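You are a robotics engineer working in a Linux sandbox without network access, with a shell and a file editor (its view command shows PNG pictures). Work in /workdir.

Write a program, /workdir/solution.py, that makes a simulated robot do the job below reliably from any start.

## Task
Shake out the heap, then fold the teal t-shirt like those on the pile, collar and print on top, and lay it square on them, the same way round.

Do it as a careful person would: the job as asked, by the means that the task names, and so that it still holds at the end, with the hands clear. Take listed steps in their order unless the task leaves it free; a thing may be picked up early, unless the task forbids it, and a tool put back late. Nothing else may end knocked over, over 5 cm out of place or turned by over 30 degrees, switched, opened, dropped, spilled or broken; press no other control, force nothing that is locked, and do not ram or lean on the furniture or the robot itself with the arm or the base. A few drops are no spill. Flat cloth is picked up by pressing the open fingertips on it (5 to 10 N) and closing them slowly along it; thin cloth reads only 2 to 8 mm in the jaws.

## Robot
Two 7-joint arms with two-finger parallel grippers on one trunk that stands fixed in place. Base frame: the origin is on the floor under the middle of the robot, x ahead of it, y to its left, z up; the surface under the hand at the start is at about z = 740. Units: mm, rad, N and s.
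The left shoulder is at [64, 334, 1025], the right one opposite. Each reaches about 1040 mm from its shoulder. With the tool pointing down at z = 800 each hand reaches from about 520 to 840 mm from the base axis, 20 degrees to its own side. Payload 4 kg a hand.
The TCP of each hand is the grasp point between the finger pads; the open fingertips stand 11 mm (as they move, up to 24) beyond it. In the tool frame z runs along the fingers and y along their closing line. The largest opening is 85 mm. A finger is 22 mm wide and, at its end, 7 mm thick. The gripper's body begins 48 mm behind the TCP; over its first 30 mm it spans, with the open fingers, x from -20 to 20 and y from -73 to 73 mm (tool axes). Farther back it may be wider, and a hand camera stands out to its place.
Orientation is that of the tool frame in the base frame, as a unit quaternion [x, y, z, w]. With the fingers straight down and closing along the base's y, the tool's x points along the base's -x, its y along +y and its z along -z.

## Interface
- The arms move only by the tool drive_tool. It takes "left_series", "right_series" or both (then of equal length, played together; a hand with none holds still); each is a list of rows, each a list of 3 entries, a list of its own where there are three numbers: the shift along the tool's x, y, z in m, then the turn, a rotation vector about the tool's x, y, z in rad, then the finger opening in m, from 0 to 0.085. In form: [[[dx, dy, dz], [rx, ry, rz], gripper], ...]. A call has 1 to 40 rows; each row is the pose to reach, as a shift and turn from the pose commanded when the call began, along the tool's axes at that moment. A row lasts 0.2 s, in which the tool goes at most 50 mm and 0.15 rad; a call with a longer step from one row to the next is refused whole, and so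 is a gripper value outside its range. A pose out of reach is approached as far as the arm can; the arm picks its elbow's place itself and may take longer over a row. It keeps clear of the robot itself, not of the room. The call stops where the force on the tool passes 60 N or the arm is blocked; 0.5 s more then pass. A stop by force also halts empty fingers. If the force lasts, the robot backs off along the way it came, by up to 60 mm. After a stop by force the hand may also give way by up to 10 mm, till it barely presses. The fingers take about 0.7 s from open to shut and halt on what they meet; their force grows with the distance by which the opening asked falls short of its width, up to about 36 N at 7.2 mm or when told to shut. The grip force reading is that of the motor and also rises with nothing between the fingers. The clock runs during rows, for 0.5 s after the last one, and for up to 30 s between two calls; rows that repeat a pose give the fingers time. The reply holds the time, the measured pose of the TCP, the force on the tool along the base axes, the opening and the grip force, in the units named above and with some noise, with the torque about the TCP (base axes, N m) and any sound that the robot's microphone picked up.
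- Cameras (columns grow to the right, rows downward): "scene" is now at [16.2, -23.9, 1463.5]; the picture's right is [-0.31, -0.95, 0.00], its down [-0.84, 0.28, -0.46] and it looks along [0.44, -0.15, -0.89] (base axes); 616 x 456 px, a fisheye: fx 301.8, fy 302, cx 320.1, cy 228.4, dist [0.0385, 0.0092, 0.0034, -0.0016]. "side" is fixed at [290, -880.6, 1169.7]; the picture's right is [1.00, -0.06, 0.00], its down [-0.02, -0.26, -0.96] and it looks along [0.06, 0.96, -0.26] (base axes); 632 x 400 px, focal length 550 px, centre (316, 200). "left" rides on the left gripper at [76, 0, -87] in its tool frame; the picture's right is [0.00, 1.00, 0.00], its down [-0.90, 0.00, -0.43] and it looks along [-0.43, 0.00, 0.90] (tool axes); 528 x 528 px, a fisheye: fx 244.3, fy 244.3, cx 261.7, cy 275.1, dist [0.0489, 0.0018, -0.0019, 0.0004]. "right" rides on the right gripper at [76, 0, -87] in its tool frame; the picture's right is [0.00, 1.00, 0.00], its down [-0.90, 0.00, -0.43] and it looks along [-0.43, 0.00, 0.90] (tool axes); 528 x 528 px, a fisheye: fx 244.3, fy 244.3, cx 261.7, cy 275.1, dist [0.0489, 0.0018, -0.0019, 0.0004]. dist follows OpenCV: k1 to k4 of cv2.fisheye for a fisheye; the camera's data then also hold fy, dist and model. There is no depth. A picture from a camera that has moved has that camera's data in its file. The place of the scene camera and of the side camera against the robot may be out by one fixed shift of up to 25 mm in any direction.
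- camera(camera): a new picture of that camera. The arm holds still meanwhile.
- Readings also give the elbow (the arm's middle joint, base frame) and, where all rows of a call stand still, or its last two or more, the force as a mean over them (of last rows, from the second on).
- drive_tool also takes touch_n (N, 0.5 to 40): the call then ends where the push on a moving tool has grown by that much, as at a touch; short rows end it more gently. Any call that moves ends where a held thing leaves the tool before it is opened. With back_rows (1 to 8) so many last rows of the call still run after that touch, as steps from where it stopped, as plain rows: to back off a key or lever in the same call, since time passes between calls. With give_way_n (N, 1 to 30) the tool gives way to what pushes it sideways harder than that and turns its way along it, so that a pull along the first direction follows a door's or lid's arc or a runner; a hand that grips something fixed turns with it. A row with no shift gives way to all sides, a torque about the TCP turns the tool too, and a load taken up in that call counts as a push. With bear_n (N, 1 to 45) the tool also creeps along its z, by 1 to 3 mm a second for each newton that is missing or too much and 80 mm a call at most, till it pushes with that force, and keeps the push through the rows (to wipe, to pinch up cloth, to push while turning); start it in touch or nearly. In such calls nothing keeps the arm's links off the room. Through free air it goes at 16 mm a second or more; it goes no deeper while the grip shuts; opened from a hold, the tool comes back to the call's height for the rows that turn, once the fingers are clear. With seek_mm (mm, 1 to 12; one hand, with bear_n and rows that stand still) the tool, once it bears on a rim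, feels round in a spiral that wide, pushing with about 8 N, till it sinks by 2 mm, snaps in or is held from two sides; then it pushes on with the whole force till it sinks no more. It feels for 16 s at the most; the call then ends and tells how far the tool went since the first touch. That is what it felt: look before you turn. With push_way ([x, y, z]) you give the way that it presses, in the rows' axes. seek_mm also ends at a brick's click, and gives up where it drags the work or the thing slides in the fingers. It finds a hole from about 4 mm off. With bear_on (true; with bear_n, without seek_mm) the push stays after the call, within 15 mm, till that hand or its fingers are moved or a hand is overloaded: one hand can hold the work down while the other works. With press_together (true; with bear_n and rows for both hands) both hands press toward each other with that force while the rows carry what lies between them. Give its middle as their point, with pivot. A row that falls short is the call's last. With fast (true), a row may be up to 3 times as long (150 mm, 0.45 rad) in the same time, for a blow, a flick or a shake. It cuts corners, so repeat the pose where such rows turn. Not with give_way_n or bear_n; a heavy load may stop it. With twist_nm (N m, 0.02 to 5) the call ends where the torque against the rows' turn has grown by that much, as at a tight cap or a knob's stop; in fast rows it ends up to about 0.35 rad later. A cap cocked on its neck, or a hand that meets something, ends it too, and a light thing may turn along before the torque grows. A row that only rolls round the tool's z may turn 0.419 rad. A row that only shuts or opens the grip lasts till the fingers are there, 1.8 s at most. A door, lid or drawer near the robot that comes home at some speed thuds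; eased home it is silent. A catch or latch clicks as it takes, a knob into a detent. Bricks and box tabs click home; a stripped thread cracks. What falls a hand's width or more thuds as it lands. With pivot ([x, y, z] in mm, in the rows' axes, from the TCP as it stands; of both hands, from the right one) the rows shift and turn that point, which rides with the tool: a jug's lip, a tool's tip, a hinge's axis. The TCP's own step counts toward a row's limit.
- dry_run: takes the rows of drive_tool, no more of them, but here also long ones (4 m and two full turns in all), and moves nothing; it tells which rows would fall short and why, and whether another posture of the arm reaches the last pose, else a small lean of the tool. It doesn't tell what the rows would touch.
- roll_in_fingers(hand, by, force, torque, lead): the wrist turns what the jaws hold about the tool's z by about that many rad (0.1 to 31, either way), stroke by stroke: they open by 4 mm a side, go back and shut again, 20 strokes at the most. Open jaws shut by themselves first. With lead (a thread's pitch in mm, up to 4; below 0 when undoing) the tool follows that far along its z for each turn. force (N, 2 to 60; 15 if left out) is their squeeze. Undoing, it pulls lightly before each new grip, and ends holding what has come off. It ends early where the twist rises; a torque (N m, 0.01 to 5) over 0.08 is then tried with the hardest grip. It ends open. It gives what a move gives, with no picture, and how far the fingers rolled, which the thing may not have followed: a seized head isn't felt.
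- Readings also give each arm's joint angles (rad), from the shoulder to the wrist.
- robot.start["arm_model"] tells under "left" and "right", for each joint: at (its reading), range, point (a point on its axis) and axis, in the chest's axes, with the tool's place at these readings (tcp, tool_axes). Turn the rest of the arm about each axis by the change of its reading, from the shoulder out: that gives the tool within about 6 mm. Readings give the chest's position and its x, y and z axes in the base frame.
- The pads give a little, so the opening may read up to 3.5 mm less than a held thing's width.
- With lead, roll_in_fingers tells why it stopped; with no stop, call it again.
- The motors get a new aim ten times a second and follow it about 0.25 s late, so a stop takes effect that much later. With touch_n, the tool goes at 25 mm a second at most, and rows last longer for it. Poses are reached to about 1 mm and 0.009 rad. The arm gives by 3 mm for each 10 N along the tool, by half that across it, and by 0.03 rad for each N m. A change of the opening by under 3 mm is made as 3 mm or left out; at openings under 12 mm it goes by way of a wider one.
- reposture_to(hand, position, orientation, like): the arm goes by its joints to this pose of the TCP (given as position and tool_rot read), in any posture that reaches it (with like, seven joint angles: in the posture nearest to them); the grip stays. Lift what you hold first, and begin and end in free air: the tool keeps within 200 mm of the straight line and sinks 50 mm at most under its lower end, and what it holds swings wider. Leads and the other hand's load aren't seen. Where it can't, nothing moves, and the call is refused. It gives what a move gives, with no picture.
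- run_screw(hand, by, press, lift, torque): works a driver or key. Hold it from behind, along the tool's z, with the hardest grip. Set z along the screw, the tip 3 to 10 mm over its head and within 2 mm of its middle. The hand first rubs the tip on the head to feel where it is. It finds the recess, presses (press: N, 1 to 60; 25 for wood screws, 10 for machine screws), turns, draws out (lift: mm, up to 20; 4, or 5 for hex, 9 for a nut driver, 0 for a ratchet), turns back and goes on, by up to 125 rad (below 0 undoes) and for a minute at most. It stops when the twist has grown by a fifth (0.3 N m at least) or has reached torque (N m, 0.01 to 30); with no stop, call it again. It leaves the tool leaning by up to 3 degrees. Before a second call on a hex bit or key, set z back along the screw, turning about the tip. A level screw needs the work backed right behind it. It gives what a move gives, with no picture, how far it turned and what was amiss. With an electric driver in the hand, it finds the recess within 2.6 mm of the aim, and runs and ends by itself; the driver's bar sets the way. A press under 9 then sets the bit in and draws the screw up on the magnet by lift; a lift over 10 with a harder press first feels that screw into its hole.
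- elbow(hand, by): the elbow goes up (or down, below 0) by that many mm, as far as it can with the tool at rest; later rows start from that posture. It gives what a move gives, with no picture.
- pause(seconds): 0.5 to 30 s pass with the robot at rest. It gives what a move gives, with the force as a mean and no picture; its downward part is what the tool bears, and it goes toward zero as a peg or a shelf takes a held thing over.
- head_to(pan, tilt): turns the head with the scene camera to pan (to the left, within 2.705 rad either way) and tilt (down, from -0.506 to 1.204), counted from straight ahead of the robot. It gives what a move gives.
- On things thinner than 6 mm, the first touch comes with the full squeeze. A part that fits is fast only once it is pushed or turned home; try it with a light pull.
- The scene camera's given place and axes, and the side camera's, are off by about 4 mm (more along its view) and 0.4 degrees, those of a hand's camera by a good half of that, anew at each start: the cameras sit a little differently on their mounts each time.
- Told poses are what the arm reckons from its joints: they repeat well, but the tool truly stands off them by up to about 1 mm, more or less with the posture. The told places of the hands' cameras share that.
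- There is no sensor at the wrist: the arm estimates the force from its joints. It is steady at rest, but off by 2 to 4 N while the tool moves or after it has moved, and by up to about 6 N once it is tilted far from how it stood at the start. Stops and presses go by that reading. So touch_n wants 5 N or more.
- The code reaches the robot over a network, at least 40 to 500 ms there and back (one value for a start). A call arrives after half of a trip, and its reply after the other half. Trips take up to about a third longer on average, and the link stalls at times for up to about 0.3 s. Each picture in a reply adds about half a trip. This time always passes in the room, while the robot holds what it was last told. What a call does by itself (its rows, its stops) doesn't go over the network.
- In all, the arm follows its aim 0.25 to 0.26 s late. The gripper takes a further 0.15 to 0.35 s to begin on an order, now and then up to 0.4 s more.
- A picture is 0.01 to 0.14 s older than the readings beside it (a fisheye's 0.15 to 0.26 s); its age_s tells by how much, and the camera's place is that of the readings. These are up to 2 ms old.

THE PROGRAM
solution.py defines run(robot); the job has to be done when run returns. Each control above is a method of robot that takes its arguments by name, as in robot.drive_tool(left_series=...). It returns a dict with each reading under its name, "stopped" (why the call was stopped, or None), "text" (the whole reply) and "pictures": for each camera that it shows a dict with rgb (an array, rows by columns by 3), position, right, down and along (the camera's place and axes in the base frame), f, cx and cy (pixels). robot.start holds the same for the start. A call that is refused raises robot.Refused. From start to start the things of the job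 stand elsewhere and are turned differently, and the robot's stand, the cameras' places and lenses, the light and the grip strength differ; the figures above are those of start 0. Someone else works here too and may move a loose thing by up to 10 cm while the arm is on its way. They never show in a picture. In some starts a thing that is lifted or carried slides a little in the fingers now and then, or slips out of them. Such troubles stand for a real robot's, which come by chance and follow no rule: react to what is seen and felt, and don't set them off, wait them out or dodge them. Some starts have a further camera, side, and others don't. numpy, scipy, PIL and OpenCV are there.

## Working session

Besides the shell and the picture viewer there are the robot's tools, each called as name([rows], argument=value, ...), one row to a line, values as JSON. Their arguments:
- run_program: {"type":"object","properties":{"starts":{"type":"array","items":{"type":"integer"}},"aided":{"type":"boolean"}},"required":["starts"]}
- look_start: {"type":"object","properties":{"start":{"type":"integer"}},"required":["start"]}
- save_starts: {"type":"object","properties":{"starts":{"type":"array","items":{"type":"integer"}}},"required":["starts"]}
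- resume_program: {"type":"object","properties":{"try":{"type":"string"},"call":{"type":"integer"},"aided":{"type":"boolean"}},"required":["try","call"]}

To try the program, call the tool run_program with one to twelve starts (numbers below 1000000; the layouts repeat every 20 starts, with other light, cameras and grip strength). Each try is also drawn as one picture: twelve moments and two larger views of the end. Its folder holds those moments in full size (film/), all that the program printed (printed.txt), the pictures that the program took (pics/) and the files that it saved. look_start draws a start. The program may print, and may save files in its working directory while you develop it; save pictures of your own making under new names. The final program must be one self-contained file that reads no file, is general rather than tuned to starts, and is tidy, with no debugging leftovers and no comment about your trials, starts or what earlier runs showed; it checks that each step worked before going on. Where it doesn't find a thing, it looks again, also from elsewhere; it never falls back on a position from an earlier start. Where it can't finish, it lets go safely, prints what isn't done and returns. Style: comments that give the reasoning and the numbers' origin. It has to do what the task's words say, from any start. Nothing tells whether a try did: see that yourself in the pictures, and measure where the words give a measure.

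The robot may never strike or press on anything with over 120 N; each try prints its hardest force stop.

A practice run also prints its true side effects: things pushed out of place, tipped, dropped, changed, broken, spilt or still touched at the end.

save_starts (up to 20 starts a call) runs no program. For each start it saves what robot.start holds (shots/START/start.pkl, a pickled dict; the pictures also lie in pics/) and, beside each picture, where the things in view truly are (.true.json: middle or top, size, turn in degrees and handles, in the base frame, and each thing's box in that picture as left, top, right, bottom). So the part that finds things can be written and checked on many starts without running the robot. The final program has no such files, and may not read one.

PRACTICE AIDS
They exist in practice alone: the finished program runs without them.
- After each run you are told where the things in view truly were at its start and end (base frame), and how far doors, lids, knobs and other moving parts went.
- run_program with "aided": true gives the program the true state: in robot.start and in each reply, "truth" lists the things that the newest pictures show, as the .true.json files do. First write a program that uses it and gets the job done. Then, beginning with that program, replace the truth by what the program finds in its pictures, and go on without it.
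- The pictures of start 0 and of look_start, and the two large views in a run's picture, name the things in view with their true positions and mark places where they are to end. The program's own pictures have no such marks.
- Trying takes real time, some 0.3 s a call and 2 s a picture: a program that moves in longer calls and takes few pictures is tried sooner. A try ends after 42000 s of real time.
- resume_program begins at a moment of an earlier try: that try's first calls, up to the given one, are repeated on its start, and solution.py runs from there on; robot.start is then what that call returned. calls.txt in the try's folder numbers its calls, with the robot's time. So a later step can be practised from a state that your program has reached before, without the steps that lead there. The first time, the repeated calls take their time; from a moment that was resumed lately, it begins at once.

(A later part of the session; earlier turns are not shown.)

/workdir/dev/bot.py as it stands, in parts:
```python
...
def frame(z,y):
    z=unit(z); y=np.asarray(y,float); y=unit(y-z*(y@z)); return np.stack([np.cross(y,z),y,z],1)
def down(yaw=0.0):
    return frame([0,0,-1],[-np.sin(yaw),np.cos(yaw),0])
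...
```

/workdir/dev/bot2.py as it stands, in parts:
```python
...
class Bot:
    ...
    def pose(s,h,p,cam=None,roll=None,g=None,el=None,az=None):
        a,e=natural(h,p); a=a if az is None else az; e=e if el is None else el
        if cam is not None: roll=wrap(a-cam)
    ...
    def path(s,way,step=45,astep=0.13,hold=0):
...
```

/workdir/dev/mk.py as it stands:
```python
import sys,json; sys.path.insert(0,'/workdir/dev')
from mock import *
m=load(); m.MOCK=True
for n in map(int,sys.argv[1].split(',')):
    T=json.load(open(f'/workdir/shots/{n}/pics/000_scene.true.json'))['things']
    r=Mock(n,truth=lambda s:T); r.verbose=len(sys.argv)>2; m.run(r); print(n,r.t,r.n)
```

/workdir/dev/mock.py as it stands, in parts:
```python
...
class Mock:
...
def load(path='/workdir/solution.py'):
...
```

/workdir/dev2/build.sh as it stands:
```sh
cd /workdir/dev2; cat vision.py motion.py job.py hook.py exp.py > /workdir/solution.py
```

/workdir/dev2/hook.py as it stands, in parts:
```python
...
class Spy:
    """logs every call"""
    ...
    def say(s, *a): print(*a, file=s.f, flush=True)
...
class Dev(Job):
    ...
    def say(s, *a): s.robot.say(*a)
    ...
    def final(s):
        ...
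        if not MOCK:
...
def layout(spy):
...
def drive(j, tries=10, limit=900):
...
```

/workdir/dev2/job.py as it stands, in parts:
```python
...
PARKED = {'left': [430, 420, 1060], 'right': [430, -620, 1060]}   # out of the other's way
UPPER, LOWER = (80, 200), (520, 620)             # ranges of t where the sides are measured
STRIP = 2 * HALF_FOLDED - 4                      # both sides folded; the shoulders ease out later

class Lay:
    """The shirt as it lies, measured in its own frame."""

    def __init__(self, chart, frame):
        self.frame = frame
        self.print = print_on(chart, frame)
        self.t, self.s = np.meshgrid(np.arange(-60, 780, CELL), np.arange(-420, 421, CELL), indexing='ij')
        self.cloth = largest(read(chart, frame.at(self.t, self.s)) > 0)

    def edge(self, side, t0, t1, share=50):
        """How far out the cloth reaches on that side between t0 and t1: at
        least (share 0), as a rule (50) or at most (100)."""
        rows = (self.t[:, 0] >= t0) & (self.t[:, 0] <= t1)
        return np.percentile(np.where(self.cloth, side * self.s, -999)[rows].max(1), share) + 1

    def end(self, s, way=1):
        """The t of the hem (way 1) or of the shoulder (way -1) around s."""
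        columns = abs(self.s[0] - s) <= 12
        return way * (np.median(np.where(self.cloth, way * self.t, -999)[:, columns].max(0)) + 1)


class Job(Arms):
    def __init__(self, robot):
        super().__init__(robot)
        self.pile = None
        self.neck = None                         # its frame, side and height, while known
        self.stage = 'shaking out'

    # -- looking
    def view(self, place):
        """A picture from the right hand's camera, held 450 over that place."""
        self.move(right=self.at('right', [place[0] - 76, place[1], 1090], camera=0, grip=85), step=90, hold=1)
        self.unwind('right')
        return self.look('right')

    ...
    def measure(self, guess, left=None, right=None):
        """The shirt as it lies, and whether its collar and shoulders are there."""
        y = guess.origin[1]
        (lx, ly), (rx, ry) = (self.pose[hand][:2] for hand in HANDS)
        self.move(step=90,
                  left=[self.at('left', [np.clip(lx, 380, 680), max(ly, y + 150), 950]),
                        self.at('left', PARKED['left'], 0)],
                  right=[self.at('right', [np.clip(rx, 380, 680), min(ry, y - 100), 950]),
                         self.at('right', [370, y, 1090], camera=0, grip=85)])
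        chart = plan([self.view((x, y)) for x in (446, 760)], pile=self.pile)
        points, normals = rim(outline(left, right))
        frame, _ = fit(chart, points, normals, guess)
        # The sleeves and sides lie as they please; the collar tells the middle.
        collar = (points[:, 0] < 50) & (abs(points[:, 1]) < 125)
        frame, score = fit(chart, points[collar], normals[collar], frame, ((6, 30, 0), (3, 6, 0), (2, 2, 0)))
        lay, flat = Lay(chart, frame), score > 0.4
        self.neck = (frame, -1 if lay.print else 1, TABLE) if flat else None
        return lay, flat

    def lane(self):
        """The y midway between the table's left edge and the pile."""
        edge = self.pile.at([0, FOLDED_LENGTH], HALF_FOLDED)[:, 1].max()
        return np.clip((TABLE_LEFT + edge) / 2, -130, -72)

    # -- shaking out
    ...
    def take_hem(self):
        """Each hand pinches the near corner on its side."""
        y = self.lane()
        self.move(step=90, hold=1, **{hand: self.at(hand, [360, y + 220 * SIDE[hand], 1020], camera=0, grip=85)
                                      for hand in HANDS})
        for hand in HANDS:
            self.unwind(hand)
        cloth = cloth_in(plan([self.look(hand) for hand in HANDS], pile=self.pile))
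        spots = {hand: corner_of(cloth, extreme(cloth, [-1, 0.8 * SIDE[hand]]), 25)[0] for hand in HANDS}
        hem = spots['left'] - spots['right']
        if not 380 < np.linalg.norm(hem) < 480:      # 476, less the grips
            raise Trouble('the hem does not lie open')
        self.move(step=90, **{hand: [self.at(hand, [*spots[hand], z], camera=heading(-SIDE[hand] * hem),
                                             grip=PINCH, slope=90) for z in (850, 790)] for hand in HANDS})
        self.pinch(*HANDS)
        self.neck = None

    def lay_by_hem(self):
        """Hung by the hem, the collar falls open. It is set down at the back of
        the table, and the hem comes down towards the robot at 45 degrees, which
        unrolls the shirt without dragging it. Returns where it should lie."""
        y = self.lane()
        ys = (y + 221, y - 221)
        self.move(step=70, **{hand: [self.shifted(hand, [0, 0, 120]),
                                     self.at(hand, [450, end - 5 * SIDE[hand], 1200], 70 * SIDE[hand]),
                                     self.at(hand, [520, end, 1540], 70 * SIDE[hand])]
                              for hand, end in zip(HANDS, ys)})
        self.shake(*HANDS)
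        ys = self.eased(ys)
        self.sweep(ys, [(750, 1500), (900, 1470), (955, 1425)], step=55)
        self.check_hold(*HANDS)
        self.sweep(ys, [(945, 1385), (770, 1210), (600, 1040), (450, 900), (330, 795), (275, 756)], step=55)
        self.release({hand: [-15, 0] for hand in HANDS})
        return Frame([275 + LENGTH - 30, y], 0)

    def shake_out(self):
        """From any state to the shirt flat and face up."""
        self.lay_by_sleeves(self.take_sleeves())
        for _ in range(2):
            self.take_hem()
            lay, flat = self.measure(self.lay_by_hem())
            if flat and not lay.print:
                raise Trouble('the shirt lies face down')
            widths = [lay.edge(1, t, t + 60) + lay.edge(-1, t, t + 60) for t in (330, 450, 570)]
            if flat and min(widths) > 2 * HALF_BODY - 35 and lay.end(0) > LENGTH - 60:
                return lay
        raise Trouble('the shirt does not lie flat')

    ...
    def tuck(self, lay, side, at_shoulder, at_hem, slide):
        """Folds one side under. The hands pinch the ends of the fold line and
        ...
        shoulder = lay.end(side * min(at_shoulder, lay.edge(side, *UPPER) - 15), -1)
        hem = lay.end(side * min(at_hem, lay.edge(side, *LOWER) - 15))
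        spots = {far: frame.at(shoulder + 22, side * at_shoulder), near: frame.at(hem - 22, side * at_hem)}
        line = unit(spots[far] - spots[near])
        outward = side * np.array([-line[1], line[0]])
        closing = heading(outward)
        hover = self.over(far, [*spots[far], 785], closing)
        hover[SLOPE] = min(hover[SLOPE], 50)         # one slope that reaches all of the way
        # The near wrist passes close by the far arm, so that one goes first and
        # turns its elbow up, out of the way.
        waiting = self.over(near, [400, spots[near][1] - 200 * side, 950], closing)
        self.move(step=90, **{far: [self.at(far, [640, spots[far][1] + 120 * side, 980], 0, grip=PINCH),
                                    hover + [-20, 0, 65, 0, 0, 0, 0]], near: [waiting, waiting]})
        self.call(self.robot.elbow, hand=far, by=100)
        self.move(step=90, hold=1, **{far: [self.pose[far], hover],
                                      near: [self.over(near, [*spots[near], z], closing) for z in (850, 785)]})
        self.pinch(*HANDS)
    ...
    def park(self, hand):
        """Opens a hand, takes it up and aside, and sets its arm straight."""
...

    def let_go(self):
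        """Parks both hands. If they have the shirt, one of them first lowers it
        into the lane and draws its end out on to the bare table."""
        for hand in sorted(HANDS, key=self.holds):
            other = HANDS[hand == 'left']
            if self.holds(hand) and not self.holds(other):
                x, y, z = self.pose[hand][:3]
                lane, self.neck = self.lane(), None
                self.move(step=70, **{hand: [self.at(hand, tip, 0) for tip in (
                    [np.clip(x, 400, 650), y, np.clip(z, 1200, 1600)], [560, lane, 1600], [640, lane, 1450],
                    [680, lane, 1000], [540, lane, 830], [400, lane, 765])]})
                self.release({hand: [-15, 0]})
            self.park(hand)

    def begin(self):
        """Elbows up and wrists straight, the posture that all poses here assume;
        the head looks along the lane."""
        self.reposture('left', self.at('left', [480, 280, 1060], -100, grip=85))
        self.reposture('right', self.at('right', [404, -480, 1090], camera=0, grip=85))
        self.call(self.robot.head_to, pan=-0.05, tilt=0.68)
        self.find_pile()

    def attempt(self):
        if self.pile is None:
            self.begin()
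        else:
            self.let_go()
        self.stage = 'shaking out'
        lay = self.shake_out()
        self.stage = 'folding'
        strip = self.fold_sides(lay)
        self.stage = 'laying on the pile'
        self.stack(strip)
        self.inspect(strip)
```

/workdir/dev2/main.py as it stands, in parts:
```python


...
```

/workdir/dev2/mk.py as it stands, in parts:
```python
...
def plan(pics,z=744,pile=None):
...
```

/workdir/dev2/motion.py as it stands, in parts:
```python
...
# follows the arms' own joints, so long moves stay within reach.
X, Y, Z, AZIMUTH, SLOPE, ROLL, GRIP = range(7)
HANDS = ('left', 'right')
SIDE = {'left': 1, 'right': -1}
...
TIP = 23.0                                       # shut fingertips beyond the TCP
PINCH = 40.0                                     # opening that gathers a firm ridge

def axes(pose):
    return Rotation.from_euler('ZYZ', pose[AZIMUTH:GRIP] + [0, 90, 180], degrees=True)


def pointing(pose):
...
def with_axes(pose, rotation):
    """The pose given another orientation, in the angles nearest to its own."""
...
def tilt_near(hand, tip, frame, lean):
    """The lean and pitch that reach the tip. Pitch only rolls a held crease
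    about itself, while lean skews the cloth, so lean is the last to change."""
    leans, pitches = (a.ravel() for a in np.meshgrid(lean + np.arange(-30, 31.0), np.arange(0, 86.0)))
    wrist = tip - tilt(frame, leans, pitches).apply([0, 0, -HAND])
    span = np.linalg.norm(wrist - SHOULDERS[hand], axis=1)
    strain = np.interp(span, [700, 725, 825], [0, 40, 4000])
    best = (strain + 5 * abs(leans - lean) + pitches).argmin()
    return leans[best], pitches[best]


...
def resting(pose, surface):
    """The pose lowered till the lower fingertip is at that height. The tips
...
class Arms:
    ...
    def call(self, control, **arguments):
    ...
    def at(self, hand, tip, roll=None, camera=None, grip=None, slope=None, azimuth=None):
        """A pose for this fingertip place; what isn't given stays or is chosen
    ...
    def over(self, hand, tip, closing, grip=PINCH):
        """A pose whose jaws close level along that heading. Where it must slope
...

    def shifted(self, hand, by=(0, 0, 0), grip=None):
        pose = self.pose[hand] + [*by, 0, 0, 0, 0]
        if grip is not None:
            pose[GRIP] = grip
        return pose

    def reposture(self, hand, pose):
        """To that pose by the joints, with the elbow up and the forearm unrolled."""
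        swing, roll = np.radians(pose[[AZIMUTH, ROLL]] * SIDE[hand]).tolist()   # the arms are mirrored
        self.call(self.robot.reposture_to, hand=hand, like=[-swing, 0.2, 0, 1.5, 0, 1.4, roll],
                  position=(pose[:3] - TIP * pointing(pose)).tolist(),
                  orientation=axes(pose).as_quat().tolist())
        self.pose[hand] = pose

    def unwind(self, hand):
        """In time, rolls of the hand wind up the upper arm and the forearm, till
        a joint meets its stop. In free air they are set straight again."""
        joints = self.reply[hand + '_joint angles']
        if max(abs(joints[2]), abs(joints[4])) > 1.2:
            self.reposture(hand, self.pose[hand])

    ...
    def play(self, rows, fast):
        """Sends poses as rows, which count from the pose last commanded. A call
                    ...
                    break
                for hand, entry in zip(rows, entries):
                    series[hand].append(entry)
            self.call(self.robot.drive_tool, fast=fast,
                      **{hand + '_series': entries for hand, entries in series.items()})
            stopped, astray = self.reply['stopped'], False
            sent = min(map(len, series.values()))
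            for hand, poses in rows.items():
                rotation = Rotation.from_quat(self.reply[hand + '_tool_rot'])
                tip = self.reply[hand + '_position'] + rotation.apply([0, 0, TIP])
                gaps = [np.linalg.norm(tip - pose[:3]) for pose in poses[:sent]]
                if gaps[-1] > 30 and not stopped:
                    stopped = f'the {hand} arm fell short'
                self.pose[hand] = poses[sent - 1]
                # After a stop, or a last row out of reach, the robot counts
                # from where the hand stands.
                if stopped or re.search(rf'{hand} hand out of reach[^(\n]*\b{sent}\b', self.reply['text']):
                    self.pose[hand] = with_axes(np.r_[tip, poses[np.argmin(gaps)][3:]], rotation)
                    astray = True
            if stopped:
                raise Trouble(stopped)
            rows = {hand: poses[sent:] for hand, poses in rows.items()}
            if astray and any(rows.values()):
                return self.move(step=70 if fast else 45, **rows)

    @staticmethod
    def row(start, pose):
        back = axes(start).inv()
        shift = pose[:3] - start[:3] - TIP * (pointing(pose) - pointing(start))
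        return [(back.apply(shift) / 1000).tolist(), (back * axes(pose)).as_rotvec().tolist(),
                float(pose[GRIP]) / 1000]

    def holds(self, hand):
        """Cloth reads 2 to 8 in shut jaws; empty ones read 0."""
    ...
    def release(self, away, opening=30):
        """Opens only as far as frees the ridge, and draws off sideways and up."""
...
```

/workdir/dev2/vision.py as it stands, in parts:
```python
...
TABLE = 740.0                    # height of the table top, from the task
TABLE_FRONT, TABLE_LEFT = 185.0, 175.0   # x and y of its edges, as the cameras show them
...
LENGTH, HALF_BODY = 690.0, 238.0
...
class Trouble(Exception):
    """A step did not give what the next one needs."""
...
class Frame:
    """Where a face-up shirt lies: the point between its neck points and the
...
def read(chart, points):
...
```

```bash
cd /workdir/dev2; mkdir -p old19; cp vision.py motion.py job.py hook.py exp.py main.py old19/; cp exp.py exp_inject.py
python3 - <<'EOF'
import re
s=open('motion.py').read()
old=s[s.index("    def reposture(self, hand, pose):"):s.index("    def unwind(self, hand):")]
new='''    def reposture(self, hand, pose, elbow_out=0.0):
        """To that pose by the joints, with the forearm unrolled and the elbow
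        on top, or swung outwards by about that many rad."""
        swing, roll = np.radians(pose[[AZIMUTH, ROLL]] * SIDE[hand]).tolist()   # the arms are mirrored
        self.call(self.robot.reposture_to, hand=hand,
                  like=[-swing - elbow_out, 0.2, -elbow_out, 1.5, 0, 1.4, roll],
                  position=(pose[:3] - TIP * pointing(pose)).tolist(),
                  orientation=axes(pose).as_quat().tolist())
        stopped = self.reply['stopped']
        self.pose[hand] = self.measured(hand, pose) if stopped else pose
        if stopped:
            raise Trouble(stopped)

'''
s=s.replace(old,new)
s=s.replace('''    def reposture(self''','''    def measured(self, hand, near):
        """The hand's pose as last read, in the angles nearest to those of near."""
        rotation = Rotation.from_quat(self.reply[hand + '_tool_rot'])
        tip = self.reply[hand + '_position'] + rotation.apply([0, 0, TIP])
        return with_axes(np.r_[tip, near[3:]], rotation)

    def reposture(self''',1)
old=s[s.index("                rotation = Rotation.from_quat(self.reply[hand + '_tool_rot'])\n                tip"):s.index("                if gaps[-1] > 30")]
s=s.replace(old,'''                tip = self.measured(hand, poses[0])[:3]
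                gaps = [np.linalg.norm(tip - pose[:3]) for pose in poses[:sent]]
''')
s=s.replace("self.pose[hand] = with_axes(np.r_[tip, poses[np.argmin(gaps)][3:]], rotation)","self.pose[hand] = self.measured(hand, poses[np.argmin(gaps)])")
open('motion.py','w').write(s)
s=open('job.py').read()
old=s[s.index("        # The near wrist passes close by the far arm"):s.index("        self.pinch(*HANDS)\n        taut")]
new='''        # The near wrist ends under the far upper arm. So that arm goes first and
        # swings its elbow out, and the near hand comes in low from its own side.
        waiting = self.over(near, [400, spots[near][1] - 200 * side, 950], closing)
        self.move(step=90, **{far: [self.at(far, [640, spots[far][1] + 120 * side, 980], 0, grip=PINCH),
                                    hover + [-20, 0, 65, 0, 0, 0, 0]], near: [waiting, waiting]})
        self.reposture(far, self.pose[far], elbow_out=EO[0])
        self.move(step=90, hold=1, **{far: [self.pose[far], hover],
                                      near: [self.over(near, [*(spots[near] - back * outward), 785], closing)
                                             for back in (90, 0)]})
'''
s=s.replace(old,new)
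s=s.replace("class Lay:","EO = [0.4]\n\n\nclass Lay:",1)
open('job.py','w').write(s)
EOF
cat > exp.py <<'EOF'
class Air(Dev):
    only = None
    def check_hold(s, *h): pass
    def move(s, step=45, hold=0, **ways):
        if s.only: ways = {h: w for h, w in ways.items() if h == s.only}
        if ways: super().move(step, hold, **ways)
    def pinch(s, *hands, surface=TABLE): s.move(**{s.only: resting(s.pose[s.only], TABLE + 10)})
    def reposture(s, hand, pose, elbow_out=0):
        if elbow_out >= 0: super().reposture(hand, pose, elbow_out)
        s.say('   ELBOW', s.reply[hand + '_elbow'])
class Flat:
    def __init__(s, y): s.frame = Frame([920, y], 0)
    def end(s, v, way=1): return 40 if way < 0 else 672
    def edge(s, *a): return 240
def run(robot):
    spy = Spy(robot); j = Air(spy); j.begin()
    for eo in (-1, 0, 0.4, 0.8):
        EO[0] = eo
        for side, y, slide in ((1, -100, 110), (-1, 20, 28)):
            j.only = None; j.park('left'); j.park('right')
            j.say('CASE', eo, side); j.only = HANDS[::side][0]
            j.tuck(Flat(y), side, 135, 135, slide)
EOF
sh build.sh; cat mk2.py | head -20; python3 mk2.py 14 2>&1 | tail -20
```

```text
import re
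src=open('/workdir/dev2/mk.py').read().replace("j=m.Dev(m.Spy(r)); j.force=1 if SC=='redo' else 0; m.drive(j,3); print(n,round(r.t),r.n,'checks',cur['k'])","m.run(r); print(n,round(r.t),r.n)")
exec(src)
== layout 14 nominal
Traceback (most recent call last):
  File "/workdir/dev2/mk2.py", line 3, in <module>
    exec(src)
    ~~~~^^^^^
  File "<string>", line 45, in <module>
  File "/workdir/solution.py", line 1146, in run
    spy = Spy(robot); j = Air(spy); j.begin()
                                    ~~~~~~~^^
  File "/workdir/solution.py", line 1015, in begin
    self.reposture('left', self.at('left', [480, 280, 1060], -100, grip=85))
    ~~~~~~~~~~~~~~^^^^^^^^^^^^^^^^^^^^^^^^^^^^^^^^^^^^^^^^^^^^^^^^^^^^^^^^^^
  File "/workdir/solution.py", line 1140, in reposture
    s.say('   ELBOW', s.reply[hand + '_elbow'])
                      ~~~~~~~^^^^^^^^^^^^^^^^^
KeyError: 'left_elbow'
```

```bash
cd /workdir/dev2; sed -i "s/s.reply\[hand + '_elbow'\]/s.reply.get(hand + '_elbow')/" exp.py; sh build.sh; python3 mk2.py 14 2>&1 | tail -20
```

```text
== layout 14 nominal
14 351 117
```

run_program(starts=[14], aided=true)

```text
start 14: the program ran to its end; ended at 264 s after 117 calls; force stops 0; side effects: none; picture: runs/020_start14/film.png
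truly, at the start (base frame, mm): teal t-shirt middle [393.0, -157.0, 784.0], its own corners (two of the hem, then the upper outer ends) [[487.0, -149.0, 744.0], [383.0, -176.0, 742.0], [474.0, -32.0, 752.0], [462.0, -217.0, 741.0]], the middle of its top edge [284.0, -126.0, 745.0], 12% lying open; folded teal t-shirt middle [441.0, -590.0, 769.0], turned -85.0 degrees; folded teal t-shirt middle [453.0, -582.0, 749.0], turned -86.0 degrees
truly, at the end (base frame, mm): teal t-shirt middle [393.0, -157.0, 784.0], its own corners (two of the hem, then the upper outer ends) [[487.0, -149.0, 744.0], [383.0, -176.0, 742.0], [474.0, -32.0, 752.0], [462.0, -217.0, 741.0]], the middle of its top edge [284.0, -126.0, 745.0], 12% lying open; second light switch rocker middle [986.0, -13.0, 1193.0], turned to 7.0 degrees (shut -7.0, open 7.0); light switch rocker middle [986.0, 14.0, 1193.0], turned to 7.0 degrees (shut -7.0, open 7.0)
truly, parts that move: light switch rocker turns from -7 (shut) to 7 (open) degrees: 7 at the start, 7 to 7 on the way, 7 at the end; second light switch rocker turns from -7 (shut) to 7 (open) degrees: 7 at the start, 7 to 7 on the way, 7 at the end; door lever turns from 0 (shut) to 40 (open) degrees: -0 at the start, -0 to -0 on the way, -0 at the end
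```

```bash
cd /workdir/runs/020_start14; python3 - <<'EOF'
import re
L=open('log.txt').read().split('\n'); side=None; t=0
for i,l in enumerate(L):
    if l.startswith('CASE'): print(l); side=int(l.split()[2])
    if side and l.startswith('#') and 'tuck' in l:
        q=re.findall(r'\[[^\]]*\]',L[i+1])[0 if side==1 else 1]; c=float(re.search(r's ([\d.]+)\]',l)[1])
        pos=re.findall(r'\| [lr] (\[[^\]]*\])',l)[0 if side==1 else 1]
        print('  ',l.split()[3],l.split()[5],round(c-t,1),pos,q, 'STOP' in l or '')
    if l.startswith('#') and 'pic' not in l: t=float(re.search(r's ([\d.]+)\]',l)[1])
    if side and (l.startswith('   TEXT') or (l.startswith('   ELBOW') and 'tuck' in ''.join(L[i-3:i]))): print(l[:200])
EOF
```

```text
CASE -1 1
   drive (7) 2.7 [823.7, 34.2, 868.8] [0.543, 1.014, 0.155, 1.023, 0.367, 0.52, -0.764] 
   ELBOW [369.0, 150.0, 1247.0]
   drive (3) 1.2 [844.8, 32.5, 810.3] [0.534, 1.136, 0.176, 0.955, 0.361, 0.452, -0.785] 
   drive (1) 0.9 [843.0, 34.7, 771.9] [0.548, 1.194, 0.208, 0.962, 0.361, 0.4, -0.82] 
   drive (9) 2.4 [854.2, -159.1, 942.9] [0.387, 1.143, -0.339, 0.766, 0.115, 0.279, -0.764] 
   drive (11) 2.9 [854.5, 139.4, 774.3] [-0.286, 1.326, -0.771, 1.227, 0.379, 0.012, -0.321] 
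   drive (4) 1.8 [853.3, 139.8, 773.0] [-0.283, 1.323, -0.763, 1.23, 0.375, 0.014, -0.323] 
   drive (3) 1.1 [853.3, 153.8, 846.5] [-0.318, 1.194, -0.789, 1.251, 0.339, 0.117, -0.346] 
CASE -1 -1
   drive (8) 3.6 [823.8, -116.1, 866.7] [0.459, 0.941, 0.202, 1.206, 0.248, 0.363, -0.597] 
   ELBOW [368.1, -184.0, 1272.1]
   drive (3) 1.2 [843.3, -116.5, 800.8] [0.449, 1.077, 0.216, 1.136, 0.239, 0.298, -0.614] 
   drive (1) 1.0 [843.6, -115.8, 771.6] [0.459, 1.127, 0.237, 1.138, 0.232, 0.248, -0.635] 
   drive (9) 3.1 [853.5, 79.5, 941.2] [0.209, 1.068, -0.45, 0.984, 0.049, 0.188, -0.579] 
   drive (9) 2.4 [854.6, -137.1, 773.8] [-0.279, 1.326, -0.764, 1.225, 0.284, 0.01, -0.229] 
   drive (4) 1.8 [853.3, -137.4, 772.7] [-0.279, 1.325, -0.761, 1.229, 0.281, 0.01, -0.23] 
   drive (3) 1.3 [854.1, -151.1, 846.7] [-0.311, 1.192, -0.777, 1.248, 0.244, 0.112, -0.26] 
CASE 0 1
   drive (7) 3.4 [824.0, 35.6, 868.1] [0.545, 1.012, 0.161, 1.028, 0.367, 0.513, -0.766] 
   repos (0) 1.9 [823.6, 34.9, 867.3] [0.51, 1.012, 0.073, 1.026, 0.497, 0.529, -0.846] 
   ELBOW [375.1, 161.0, 1247.0]
   drive (3) 1.4 [843.4, 35.6, 802.8] [0.504, 1.145, 0.101, 0.955, 0.496, 0.464, -0.869] 
   drive (1) 0.9 [843.0, 34.2, 771.4] [0.518, 1.192, 0.133, 0.956, 0.497, 0.417, -0.904] 
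   drive (9) 2.4 [853.8, -159.8, 942.7] [0.372, 1.15, -0.398, 0.764, 0.248, 0.284, -0.852] 
   drive (11) 2.8 [854.2, 139.4, 774.3] [-0.29, 1.332, -0.78, 1.223, 0.497, 0.021, -0.429] 
   drive (4) 1.8 [853.9, 139.3, 773.1] [-0.288, 1.332, -0.777, 1.227, 0.496, 0.017, -0.431] 
   drive (3) 1.2 [853.8, 153.0, 847.6] [-0.332, 1.21, -0.829, 1.248, 0.522, 0.127, -0.497] 
CASE 0 -1
   drive (8) 3.6 [824.0, -116.9, 867.8] [0.464, 0.939, 0.216, 1.21, 0.218, 0.358, -0.572] 
   repos (0) 4.9 [823.7, -115.5, 867.7] [0.74, 1.056, 0.836, 1.218, -0.915, 0.496, 0.211] 
   ELBOW [337.1, -87.2, 1227.8]
   drive (3) 1.9 [843.1, -115.3, 802.0] [0.677, 1.166, 0.752, 1.157, -0.951, 0.405, 0.232] 
   drive (1) 1.6 [844.0, -114.3, 772.7] [0.67, 1.213, 0.733, 1.15, -1.0, 0.367, 0.267] 
   drive (9) 3.1 [853.8, 79.7, 942.0] [0.483, 1.025, 0.241, 1.004, -1.354, 0.412, 0.344] 
   drive (9) 2.4 [854.6, -137.1, 774.1] [0.112, 1.171, 0.098, 1.244, -1.857, 0.548, 1.272] 
   drive (4) 1.6 [854.3, -137.3, 772.9] [0.113, 1.171, 0.098, 1.246, -1.859, 0.545, 1.274] 
   drive (3) 1.3 [854.1, -151.5, 847.4] [0.105, 1.037, 0.126, 1.272, -1.667, 0.56, 1.063] 
CASE 0.4 1
   drive (7) 3.5 [823.4, 35.5, 868.4] [0.555, 1.012, 0.18, 1.033, 0.349, 0.506, -0.763] 
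   repos (0) 2.0 [823.2, 35.0, 867.4] [0.508, 1.012, 0.068, 1.03, 0.515, 0.529, -0.864] 
   ELBOW [374.0, 161.0, 1247.9]
   drive (3) 1.3 [843.3, 35.4, 802.8] [0.503, 1.145, 0.096, 0.956, 0.513, 0.466, -0.887] 
   drive (1) 0.8 [844.2, 34.2, 775.1] [0.515, 1.189, 0.126, 0.955, 0.515, 0.421, -0.918] 
   drive (9) 2.4 [854.4, -159.9, 942.9] [0.37, 1.155, -0.407, 0.754, 0.262, 0.295, -0.859] 
   drive (11) 2.8 [854.5, 139.3, 775.0] [-0.29, 1.33, -0.778, 1.227, 0.508, 0.014, -0.442] 
   drive (4) 1.7 [854.0, 139.5, 773.0] [-0.286, 1.33, -0.777, 1.222, 0.504, 0.024, -0.443] 
   drive (3) 1.2 [853.7, 153.5, 847.3] [-0.333, 1.211, -0.833, 1.244, 0.531, 0.136, -0.508] 
CASE 0.4 -1
   drive (8) 3.5 [823.9, -116.7, 867.4] [0.456, 0.941, 0.199, 1.204, 0.239, 0.365, -0.588] 
   repos (0) 3.0 [823.0, -114.9, 867.8] [0.321, 0.941, -0.086, 1.196, 0.737, 0.44, -0.935] 
   ELBOW [383.9, -227.9, 1273.0]
   drive (3) 1.2 [842.6, -115.0, 801.7] [0.339, 1.075, -0.03, 1.127, 0.745, 0.367, -0.97] 
   drive (1) 0.8 [844.8, -113.8, 775.5] [0.361, 1.119, 0.021, 1.127, 0.75, 0.309, -1.014] 
   drive (9) 2.5 [854.2, 79.4, 942.7] [0.145, 1.108, -0.637, 0.979, 0.614, 0.215, -1.011] 
   drive (9) 2.4 [854.1, -136.6, 774.6] [-0.284, 1.33, -0.777, 1.229, 0.778, 0.012, -0.714] 
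   drive (4) 1.8 [853.8, -136.9, 772.9] [-0.286, 1.335, -0.787, 1.222, 0.78, 0.026, -0.71] 
   drive (3) 1.2 [853.7, -151.6, 846.6] [-0.344, 1.23, -0.876, 1.243, 0.747, 0.152, -0.693] 
CASE 0.8 1
   drive (7) 2.6 [824.1, 34.8, 868.8] [0.555, 1.014, 0.182, 1.026, 0.339, 0.511, -0.752] 
   repos (0) 3.4 [822.8, 34.9, 868.0] [0.335, 1.045, -0.354, 1.021, 1.04, 0.672, -1.124] 
   ELBOW [403.8, 215.9, 1238.0]
   drive (3) 1.4 [843.2, 34.6, 802.9] [0.353, 1.169, -0.302, 0.946, 1.061, 0.6, -1.155] 
   drive (1) 0.8 [844.7, 34.8, 775.6] [0.367, 1.21, -0.262, 0.944, 1.08, 0.555, -1.203] 
   drive (9) 2.4 [853.8, -160.1, 942.5] [0.29, 1.211, -0.721, 0.749, 0.853, 0.361, -1.197] 
   drive (11) 2.7 [854.2, 139.5, 774.9] [-0.288, 1.326, -0.778, 1.23, 1.016, 0.016, -0.951] 
   drive (4) 1.8 [854.2, 139.1, 772.8] [-0.284, 1.328, -0.773, 1.229, 1.014, 0.012, -0.951] 
   drive (3) 1.2 [853.7, 153.3, 847.4] [-0.382, 1.279, -0.995, 1.246, 1.134, 0.213, -0.99] 
CASE 0.8 -1
   drive (8) 3.5 [823.4, -117.2, 868.8] [0.461, 0.935, 0.211, 1.211, 0.225, 0.358, -0.579] 
   repos (0) 3.3 [822.6, -114.5, 867.7] [0.284, 0.946, -0.164, 1.199, 0.867, 0.466, -1.025] 
   ELBOW [389.0, -239.1, 1272.1]
   drive (3) 1.2 [842.6, -114.7, 804.3] [0.305, 1.073, -0.103, 1.131, 0.881, 0.393, -1.063] 
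   drive (1) 0.8 [844.3, -114.9, 775.2] [0.332, 1.119, -0.042, 1.133, 0.897, 0.33, -1.119] 
   drive (9) 2.5 [854.4, 79.6, 942.8] [0.138, 1.114, -0.658, 0.977, 0.654, 0.225, -1.035] 
   drive (9) 2.4 [854.1, -136.3, 774.4] [-0.283, 1.328, -0.773, 1.229, 0.806, 0.01, -0.749] 
   drive (4) 1.6 [854.1, -137.1, 772.8] [-0.274, 1.323, -0.759, 1.229, 0.803, 0.009, -0.752] 
   drive (3) 1.5 [853.8, -151.1, 848.2] [-0.354, 1.241, -0.913, 1.251, 0.976, 0.164, -0.892] 
```

```bash
cd /workdir/dev2; python3 - <<'EOF'
s=open('motion.py').read()
old=s[s.index("    def reposture(self, hand, pose, elbow_out"):s.index("        stopped = self.reply['stopped']\n        self.pose[hand] = self.measured")]
new='''    def reposture(self, hand, pose, like=None):
        """To that pose by the joints. Unless a posture is given, the elbow is on
        top and the forearm unrolled. The two arms' angles are mirrored."""
        swing, roll = np.radians(pose[[AZIMUTH, ROLL]] * SIDE[hand]).tolist()
        self.call(self.robot.reposture_to, hand=hand, like=like or [-swing, 0.2, 0, 1.5, 0, 1.4, roll],
                  position=(pose[:3] - TIP * pointing(pose)).tolist(),
                  orientation=axes(pose).as_quat().tolist())
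'''
s=s.replace(old,new)
open('motion.py','w').write(s)
s=open('job.py').read()
s=s.replace("EO = [0.4]\n\n\n","")
s=s.replace("self.reposture(far, self.pose[far], elbow_out=EO[0])","self.reposture(far, self.pose[far], ELBOW_OUT)")
s=s.replace("UPPER, LOWER =","ELBOW_OUT = [0.3, 1.0, -0.3, 1.1, 1.0, 0.55, -1.1]   # joint angles: far ahead, elbow 70 aside\nUPPER, LOWER =")
old=s[s.index("    def let_go(self):"):s.index("    def begin(self):")]
new='''    def lay_down(self, hand):
        """Lowers the shirt into the lane, and draws its end out on to the bare table."""
        x, y, z = self.pose[hand][:3]
        lane, self.neck = self.lane(), None
        self.move(step=70, **{hand: [self.at(hand, tip, 0) for tip in (
            [np.clip(x, 400, 650), y, np.clip(z, 1200, 1600)], [560, lane, 1600], [640, lane, 1450],
            [680, lane, 1000], [540, lane, 830], [400, lane, 765])]})
        self.release({hand: [-15, 0]})

    def let_go(self):
        """Parks both hands; the last one to hold the shirt first lays it down.
        An arm that is blocked by the other one gets its turn after that."""
        first, second = sorted(HANDS, key=self.holds)
        try:
            self.park(first)
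        except Trouble:
            first, second = second, first
            self.park(first)
        if self.holds(second):
            self.lay_down(second)
        self.park(second)

'''
s=s.replace(old,new)
open('job.py','w').write(s)
EOF
cat > exp.py <<'EOF'
def run(robot):
    spy = Spy(robot); j = Dev(spy); V = layout(spy); j.say('variant', V, 'nominal'); drive(j, 1)
EOF
sh build.sh; for sc in nominal redo facedown hemright miss fail3 fail6 fail9 fail12; do python3 mk.py 11,12 $sc 2>&1 | cut -c1-200 | tail -7; done
```

```text
== layout 11 nominal
['drive', 'attempt', 'stack', 'carry'] call 94: err 0 dq 0.67 clear [131. 146.] [ 0.7  1.4 -0.9  1.  -0.1  0.3  1.3] [-1.2  0.6 -0.1  1.9 -0.   0.8 -0.7]
done at attempt 1
11 210 100 checks 15
== layout 12 nominal
done at attempt 1
12 204 99 checks 15
['drive', 'attempt', 'stack', 'carry'] call 208: err 0 dq 0.67 clear [131. 146.] [ 0.7  1.4 -0.9  1.  -0.1  0.3  1.3] [-1.2  0.6 -0.1  1.9 -0.   0.8 -0.7]
done at attempt 2
11 454 214 checks 35
== layout 12 redo
trouble laying on the pile forced
done at attempt 2
12 443 212 checks 35
['drive', 'attempt', 'stack', 'carry'] call 165: err 0 dq 0.67 clear [131. 146.] [ 0.7  1.4 -0.9  1.  -0.1  0.3  1.3] [-1.2  0.6 -0.1  1.9 -0.   0.8 -0.7]
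done at attempt 2
11 357 171 checks 30
== layout 12 facedown
trouble shaking out the shirt lies face down
done at attempt 2
12 351 170 checks 30
== layout 11 hemright
['drive', 'attempt', 'stack', 'carry'] call 94: err 0 dq 0.67 clear [131. 146.] [ 0.7  1.4 -0.9  1.  -0.1  0.3  1.3] [-1.2  0.6 -0.1  1.9 -0.   0.8 -0.7]
done at attempt 1
11 210 100 checks 15
== layout 12 hemright
done at attempt 1
12 204 99 checks 15
== layout 11 miss
['drive', 'attempt', 'stack', 'carry'] call 94: err 0 dq 0.67 clear [131. 146.] [ 0.7  1.4 -0.9  1.  -0.1  0.3  1.3] [-1.2  0.6 -0.1  1.9 -0.   0.8 -0.7]
done at attempt 1
11 210 100 checks 15
== layout 12 miss
done at attempt 1
12 204 99 checks 15
done at attempt 2
11 267 125 checks 18
== layout 12 fail3
trouble shaking out injected in take_sleeves/take_lowest
['drive', 'attempt', 'let_go', 'park'] call 25: err 14 dq 0.63 clear [324. 184.] [ 0.8  0.9  0.3  0.6 -0.3  1.4 -3. ] [ 0.2  0.1 -0.   0.6 -0.   0.6  0. ]
done at attempt 2
12 261 124 checks 18
['drive', 'attempt', 'stack', 'carry'] call 130: err 0 dq 0.67 clear [131. 146.] [ 0.7  1.4 -0.9  1.  -0.1  0.3  1.3] [-1.2  0.6 -0.1  1.9 -0.   0.8 -0.7]
done at attempt 2
11 286 136 checks 21
== layout 12 fail6
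trouble shaking out injected in take_sleeves/take_trailing/pinch
done at attempt 2
12 280 135 checks 21
['drive', 'attempt', 'stack', 'carry'] call 145: err 0 dq 0.67 clear [131. 146.] [ 0.7  1.4 -0.9  1.  -0.1  0.3  1.3] [-1.2  0.6 -0.1  1.9 -0.   0.8 -0.7]
done at attempt 2
11 315 151 checks 24
== layout 12 fail9
trouble shaking out injected in lay_by_hem/shake
done at attempt 2
12 309 150 checks 24
['drive', 'attempt', 'stack', 'carry'] call 173: err 0 dq 0.67 clear [131. 146.] [ 0.7  1.4 -0.9  1.  -0.1  0.3  1.3] [-1.2  0.6 -0.1  1.9 -0.   0.8 -0.7]
done at attempt 2
11 379 179 checks 27
== layout 12 fail12
trouble folding injected in fold_side/tuck/pinch
done at attempt 2
12 372 178 checks 27
```

```bash
cd /workdir/dev2; python3 - <<'EOF'
s=open('job.py').read()
old=s[s.index("    def let_go(self):"):s.index("    def begin(self):")]
new='''    def let_go(self):
        """Parks both hands; the last one to hold the shirt first lays it down.
        Should one arm be in the other's way, they go in the other order."""
        def in_turn(hands):
            for hand in hands:
                if list(filter(self.holds, HANDS)) == [hand]:
                    self.lay_down(hand)
                self.park(hand)

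        order = sorted(HANDS, key=self.holds)
        try:
            in_turn(order)
        except Trouble:
            in_turn(order[::-1])

'''
s=s.replace(old,new)
open('job.py','w').write(s)
EOF
sh build.sh; for sc in nominal redo fail3 fail6 fail9 fail12 fail14; do python3 mk.py 12 $sc 2>&1 | cut -c1-200 | tail -4; done
cat vision.py motion.py job.py main.py > /tmp/final.py; python3 -m pyflakes /tmp/final.py 2>&1 | head; awk 'length>112' /tmp/final.py; wc /tmp/final.py; ls /workdir/runs/019_start113/ /workdir/runs/019_start113/pics | head -40; head -5 /workdir/runs/019_start113/calls.txt | cut -c1-300
```

```text
== layout 12 nominal
done at attempt 1
12 204 99 checks 15
== layout 12 redo
trouble laying on the pile forced
done at attempt 2
12 443 212 checks 35
trouble shaking out injected in take_sleeves/take_lowest
['drive', 'attempt', 'let_go', 'in_turn'] call 25: err 14 dq 0.63 clear [324. 184.] [ 0.8  0.9  0.3  0.6 -0.3  1.4 -3. ] [ 0.2  0.1 -0.   0.6 -0.   0.6  0. ]
done at attempt 2
12 261 124 checks 18
== layout 12 fail6
trouble shaking out injected in take_sleeves/take_trailing/pinch
done at attempt 2
12 280 135 checks 21
== layout 12 fail9
trouble shaking out injected in lay_by_hem/shake
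done at attempt 2
12 309 150 checks 24
== layout 12 fail12
trouble folding injected in fold_side/tuck/pinch
done at attempt 2
12 372 178 checks 27
== layout 12 fail14
trouble laying on the pile injected in 
done at attempt 2
12 400 193 checks 29
python3.13: No module named pyflakes
        self.move(step=step, **{hand: [self.at(hand, [x, y, z]) for x, z in path] for hand, y in zip(HANDS, ys)})
        self.move(step=90, right=[self.over('right', [*spot, z], frame.angle + 90) for z in (950, surface + 60)])
        self.move(step=90, hold=1, **{hand: [self.shifted(hand, [0, 0, 140]), self.at(hand, then, camera=0, grip=85)]})
            self.move(step=90, **{hand: [self.shifted(hand, [0, 0, 40 * (z < 950)]), self.at(hand, clear, grip=85)]})
 1059  6844 53682 /tmp/final.py
/workdir/runs/019_start113/:
calls.txt
film
film.png
log.txt
p005_right_begin.pkl
p007_right_begin.pkl
p009_right_take_end.pkl
p011_right_take_end.pkl
p013_right_take_end.pkl
p020_left_take_lowest.pkl
p022_left_take_lowest.pkl
p028_scene_trail.pkl
p032_left_take_trailing.pkl
p043_scene_laid.pkl
p045_left_take_hem.pkl
p046_right_take_hem.pkl
p058_right_measure.pkl
p060_right_measure.pkl
p072_right_fold_side.pkl
p074_right_fold_side.pkl
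p086_right_fold_side.pkl
p088_right_fold_side.pkl
p090_right_stack.pkl
p101_right_inspect.pkl
p102_scene_final.pkl
p103_scene_trouble.pkl
p110_scene_letgo.pkl
p117_left_take_lowest.pkl
p119_left_take_lowest.pkl
p125_scene_trail.pkl
p132_right_take_trailing.pkl
p139_left_take_lowest.pkl
p141_left_take_lowest.pkl
p147_scene_trail.pkl
p151_right_take_trailing.pkl
p162_scene_laid.pkl
p165_left_take_hem.pkl
p166_right_take_hem.pkl
p178_right_measure.pkl
1 12.6 s reposture_to
2 22.3 s reposture_to
3 24.1 s head_to
4 25.4 s drive_tool
5 25.8 s camera
```

```bash
cd /workdir/dev2; python3 - <<'EOF'
def sub(path, pairs):
    s=open(path).read()
    for a,b in pairs:
        assert s.count(a)==1,(path,a,s.count(a))
        s=s.replace(a,b)
    open(path,'w').write(s)
sub('motion.py',[
("""        self.move(step=step, **{hand: [self.at(hand, [x, y, z]) for x, z in path] for hand, y in zip(HANDS, ys)})
""","""        self.move(step=step, **{hand: [self.at(hand, [x, y, z]) for x, z in path]
                                for hand, y in zip(HANDS, ys)})
"""),
("""def axes(pose):
""",'''def axes(pose):
    """The tool's orientation in the base frame."""
'''),
("""    def shifted(self, hand, by=(0, 0, 0), grip=None):
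""",'''    def shifted(self, hand, by=(0, 0, 0), grip=None):
        """The hand's present pose, moved along the base axes."""
'''),
("""    def row(start, pose):
""",'''    def row(start, pose):
        """A pose as drive_tool wants it: in m and rad, along the tool's axes at start."""
'''),
("""    strain = np.interp(span, [700, 725, 825], [0, 40, 4000])
""","""    strain = np.interp(span, [700, 725, 825], [0, 40, 4000])    # the arm is straight at 735
"""),
])
sub('job.py',[
("""        self.move(step=90, right=[self.over('right', [*spot, z], frame.angle + 90) for z in (950, surface + 60)])
""","""        self.move(step=90, right=[self.over('right', [*spot, z], frame.angle + 90)
                                  for z in (950, surface + 60)])
"""),
("""        self.move(step=90, hold=1, **{hand: [self.shifted(hand, [0, 0, 140]), self.at(hand, then, camera=0, grip=85)]})
""","""        self.move(step=90, hold=1, **{hand: [self.shifted(hand, [0, 0, 140]),
                                             self.at(hand, then, camera=0, grip=85)]})
"""),
("""            self.move(step=90, **{hand: [self.shifted(hand, [0, 0, 40 * (z < 950)]), self.at(hand, clear, grip=85)]})
""","""            self.move(step=90, **{hand: [self.shifted(hand, [0, 0, 40 * (z < 950)]),
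                                         self.at(hand, clear, grip=85)]})
"""),
('''        """A picture from the right hand's camera, held 450 over that place."""
''','''        """A picture from the right hand's camera, which rides 76 ahead of the
        fingers, held 450 over that place."""
'''),
('''        """The shirt as it lies, and whether its collar and shoulders are there."""
''','''        """The shirt as it lies, and whether its collar and shoulders are there.
        left and right are the half widths of sides that are folded already."""
'''),
("""        chart = plan([self.view((x, y)) for x in (446, 760)], pile=self.pile)
""","""        chart = plan([self.view((x, y)) for x in (446, 760)], pile=self.pile)    # one for each half
"""),
('''        """The y midway between the table's left edge and the pile."""
''','''        """The y midway between the table's left edge and the pile, but such
        that the body stays on the table and both arms reach along it."""
'''),
("""        return np.clip((TABLE_LEFT + edge) / 2, -130, -72)
""","""        return np.clip((TABLE_LEFT + edge) / 2, -130, TABLE_LEFT - HALF_BODY - 9)
"""),
("""        ys = (y + 221, y - 221)
""","""        ys = (y + 221, y - 221)                      # the grips are about 17 in from the hem's ends
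"""),
("""        self.release({hand: [-15, 0] for hand in HANDS})
        return Frame([275 + LENGTH - 30, y], 0)
""","""        self.release({hand: [-15, 0] for hand in HANDS})
        return Frame([275 + LENGTH - 30, y], 0)      # 30 of its length lie behind the grips
"""),
('''        """From any state to the shirt flat and face up."""
''','''        """From any state to the shirt flat and face up. Flat is as wide and as
        long as the shirt is, but for ripples that the tucks will draw out."""
'''),
("""    def attempt(self):
""",'''    def attempt(self):
        """The whole job, from the start or from whatever an earlier attempt left."""
'''),
("""class Job(Arms):
""",'''class Job(Arms):
    """The steps of the job. Each raises Trouble where its check fails."""

'''),
])
EOF
cat > main.py <<'EOF'


def run(robot):
    job = Job(robot)
    # An attempt takes about four minutes; none is begun after a quarter of an hour.
    for _ in range(10):
        try:
            job.attempt()
            print('The shirt lies folded on the pile.')
            return
        except (Trouble, ValueError) as trouble:     # the latter from a picture with nothing to measure
            print(f'Trouble in {job.stage}: {trouble}.')
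        if job.reply['clock'] > 900:
            break
    if job.pile is not None:
        with suppress(Trouble):
            job.let_go()
    for hand in filter(job.holds, list(job.pose)):
        with suppress(Trouble):
            job.play({hand: [job.shifted(hand, grip=85)] * 4}, fast=False)
    print(f'Not done: the shirt does not lie neatly on the pile; the job ended in {job.stage}.')
EOF
sh build.sh; python3 mk.py 12 nominal; python3 replay.py 017_start80 017_start83 017_start88 2>&1 | tail -5 | cut -c1-200
cat vision.py motion.py job.py main.py > /tmp/final.py; python3 - <<'EOF'
import ast,re,collections
src=open('/tmp/final.py').read(); T=ast.parse(src)
defs=[n.name for n in ast.walk(T) if isinstance(n,(ast.FunctionDef,ast.ClassDef))]
for n in T.body:
    if isinstance(n,ast.Assign): defs+=[x.id for t in n.targets for x in ast.walk(t) if isinstance(x,ast.Name)]
use=collections.Counter([n.id for n in ast.walk(T) if isinstance(n,ast.Name) and isinstance(n.ctx,ast.Load)]+[n.attr for n in ast.walk(T) if isinstance(n,ast.Attribute)])
print('unused',[d for d in defs if not use[d]])
for f in ast.walk(T):
    if isinstance(f,ast.FunctionDef):
        st={n.id for n in ast.walk(f) if isinstance(n,ast.Name) and isinstance(n.ctx,ast.Store)}|{a.arg for a in f.args.args}
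        ld={n.id for n in ast.walk(f) if isinstance(n,ast.Name) and isinstance(n.ctx,ast.Load)}
        if st-ld-{'_','self'}: print(f.name,st-ld-{'_','self'})
print(max(map(len,src.split('\n'))))
EOF
```

```text
== layout 12 nominal
done at attempt 1
12 204 99 checks 15
017_start80 ok
017_start83 ok
017_start88 ok
unused ['run', 'X', 'Y']
111
```

```bash
cd /workdir/dev2; sed -i 's/^X, Y, Z, AZIMUTH, SLOPE, ROLL, GRIP = range(7)/Z, AZIMUTH, SLOPE, ROLL, GRIP = range(2, 7)/' motion.py; grep -n "range(2, 7)" motion.py
sh build.sh; python3 mk.py 12 nominal
cat > final.sh <<'EOF'
cd /workdir/dev2; cat vision.py motion.py job.py main.py > /workdir/solution.py
EOF
sh final.sh
cat > replay_final.py <<'EOF'
"""final build on the kinematic mock, with real pictures or blank ones"""
import sys,glob,pickle,re,traceback,json,io,contextlib; sys.path.insert(0,'/workdir/dev')
from mock import *
m=load()
for d in sys.argv[1:]:
    blank=d.endswith('!'); d='/workdir/runs/'+d.rstrip('!'); n=int(d.split('start')[-1])%20
    Q={}
    for f in sorted(glob.glob(d+'/p*.pkl')):
        g=pickle.load(open(f,'rb')); Q.setdefault((g[1],g[2].replace('take_sleeve','trail').replace('take_trailing','trail').replace('fold_side','measure')),[]).append(g[3])
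    def pic(s,c):
        names=[f.name for f in traceback.extract_stack()]
        for key,tag in (('inspect','inspect'),('stack','stack'),('measure','measure'),('begin','begin'),('take_end','take_end'),('take_lowest','take_lowest'),('trail','trail'),('take_trailing','trail'),('take_hem','take_hem')):
            if key in names:
                q=Q[c,tag]; p=q.pop(0) if len(q)>1 else q[0]
                if blank and tag in('take_hem',): p=dict(p,rgb=p['rgb']*0+120)
                return p
    r=Mock(n,pic=pic); m.run(r); print(d[-11:],round(r.t),r.n)
EOF
python3 replay_final.py 017_start80 017_start83! 2>&1 | cut -c1-160 | tail -14; tail -25 /workdir/solution.py
```

```text
8:Z, AZIMUTH, SLOPE, ROLL, GRIP = range(2, 7)
== layout 12 nominal
done at attempt 1
12 204 99 checks 15
The shirt lies folded on the pile.
017_start80 210 101
Trouble in shaking out: the shirt is not in view.
Trouble in shaking out: the shirt is not in view.
Trouble in shaking out: the shirt is not in view.
Trouble in shaking out: the shirt is not in view.
Trouble in shaking out: the shirt is not in view.
Trouble in shaking out: the shirt is not in view.
Trouble in shaking out: the shirt is not in view.
Trouble in shaking out: the shirt is not in view.
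Trouble in shaking out: the shirt is not in view.
Trouble in shaking out: the shirt is not in view.
Not done: the shirt does not lie neatly on the pile; the job ended in shaking out.
017_start83 876 447
        strip = self.fold_sides(lay)
        self.stage = 'laying on the pile'
        self.stack(strip)
        self.inspect(strip)


def run(robot):
    job = Job(robot)
    # An attempt takes about four minutes; none is begun after a quarter of an hour.
    for _ in range(10):
        try:
            job.attempt()
            print('The shirt lies folded on the pile.')
            return
        except (Trouble, ValueError) as trouble:     # the latter from a picture with nothing to measure
            print(f'Trouble in {job.stage}: {trouble}.')
        if job.reply['clock'] > 900:
            break
    if job.pile is not None:
        with suppress(Trouble):
            job.let_go()
    for hand in filter(job.holds, list(job.pose)):
        with suppress(Trouble):
            job.play({hand: [job.shifted(hand, grip=85)] * 4}, fast=False)
    print(f'Not done: the shirt does not lie neatly on the pile; the job ended in {job.stage}.')
```

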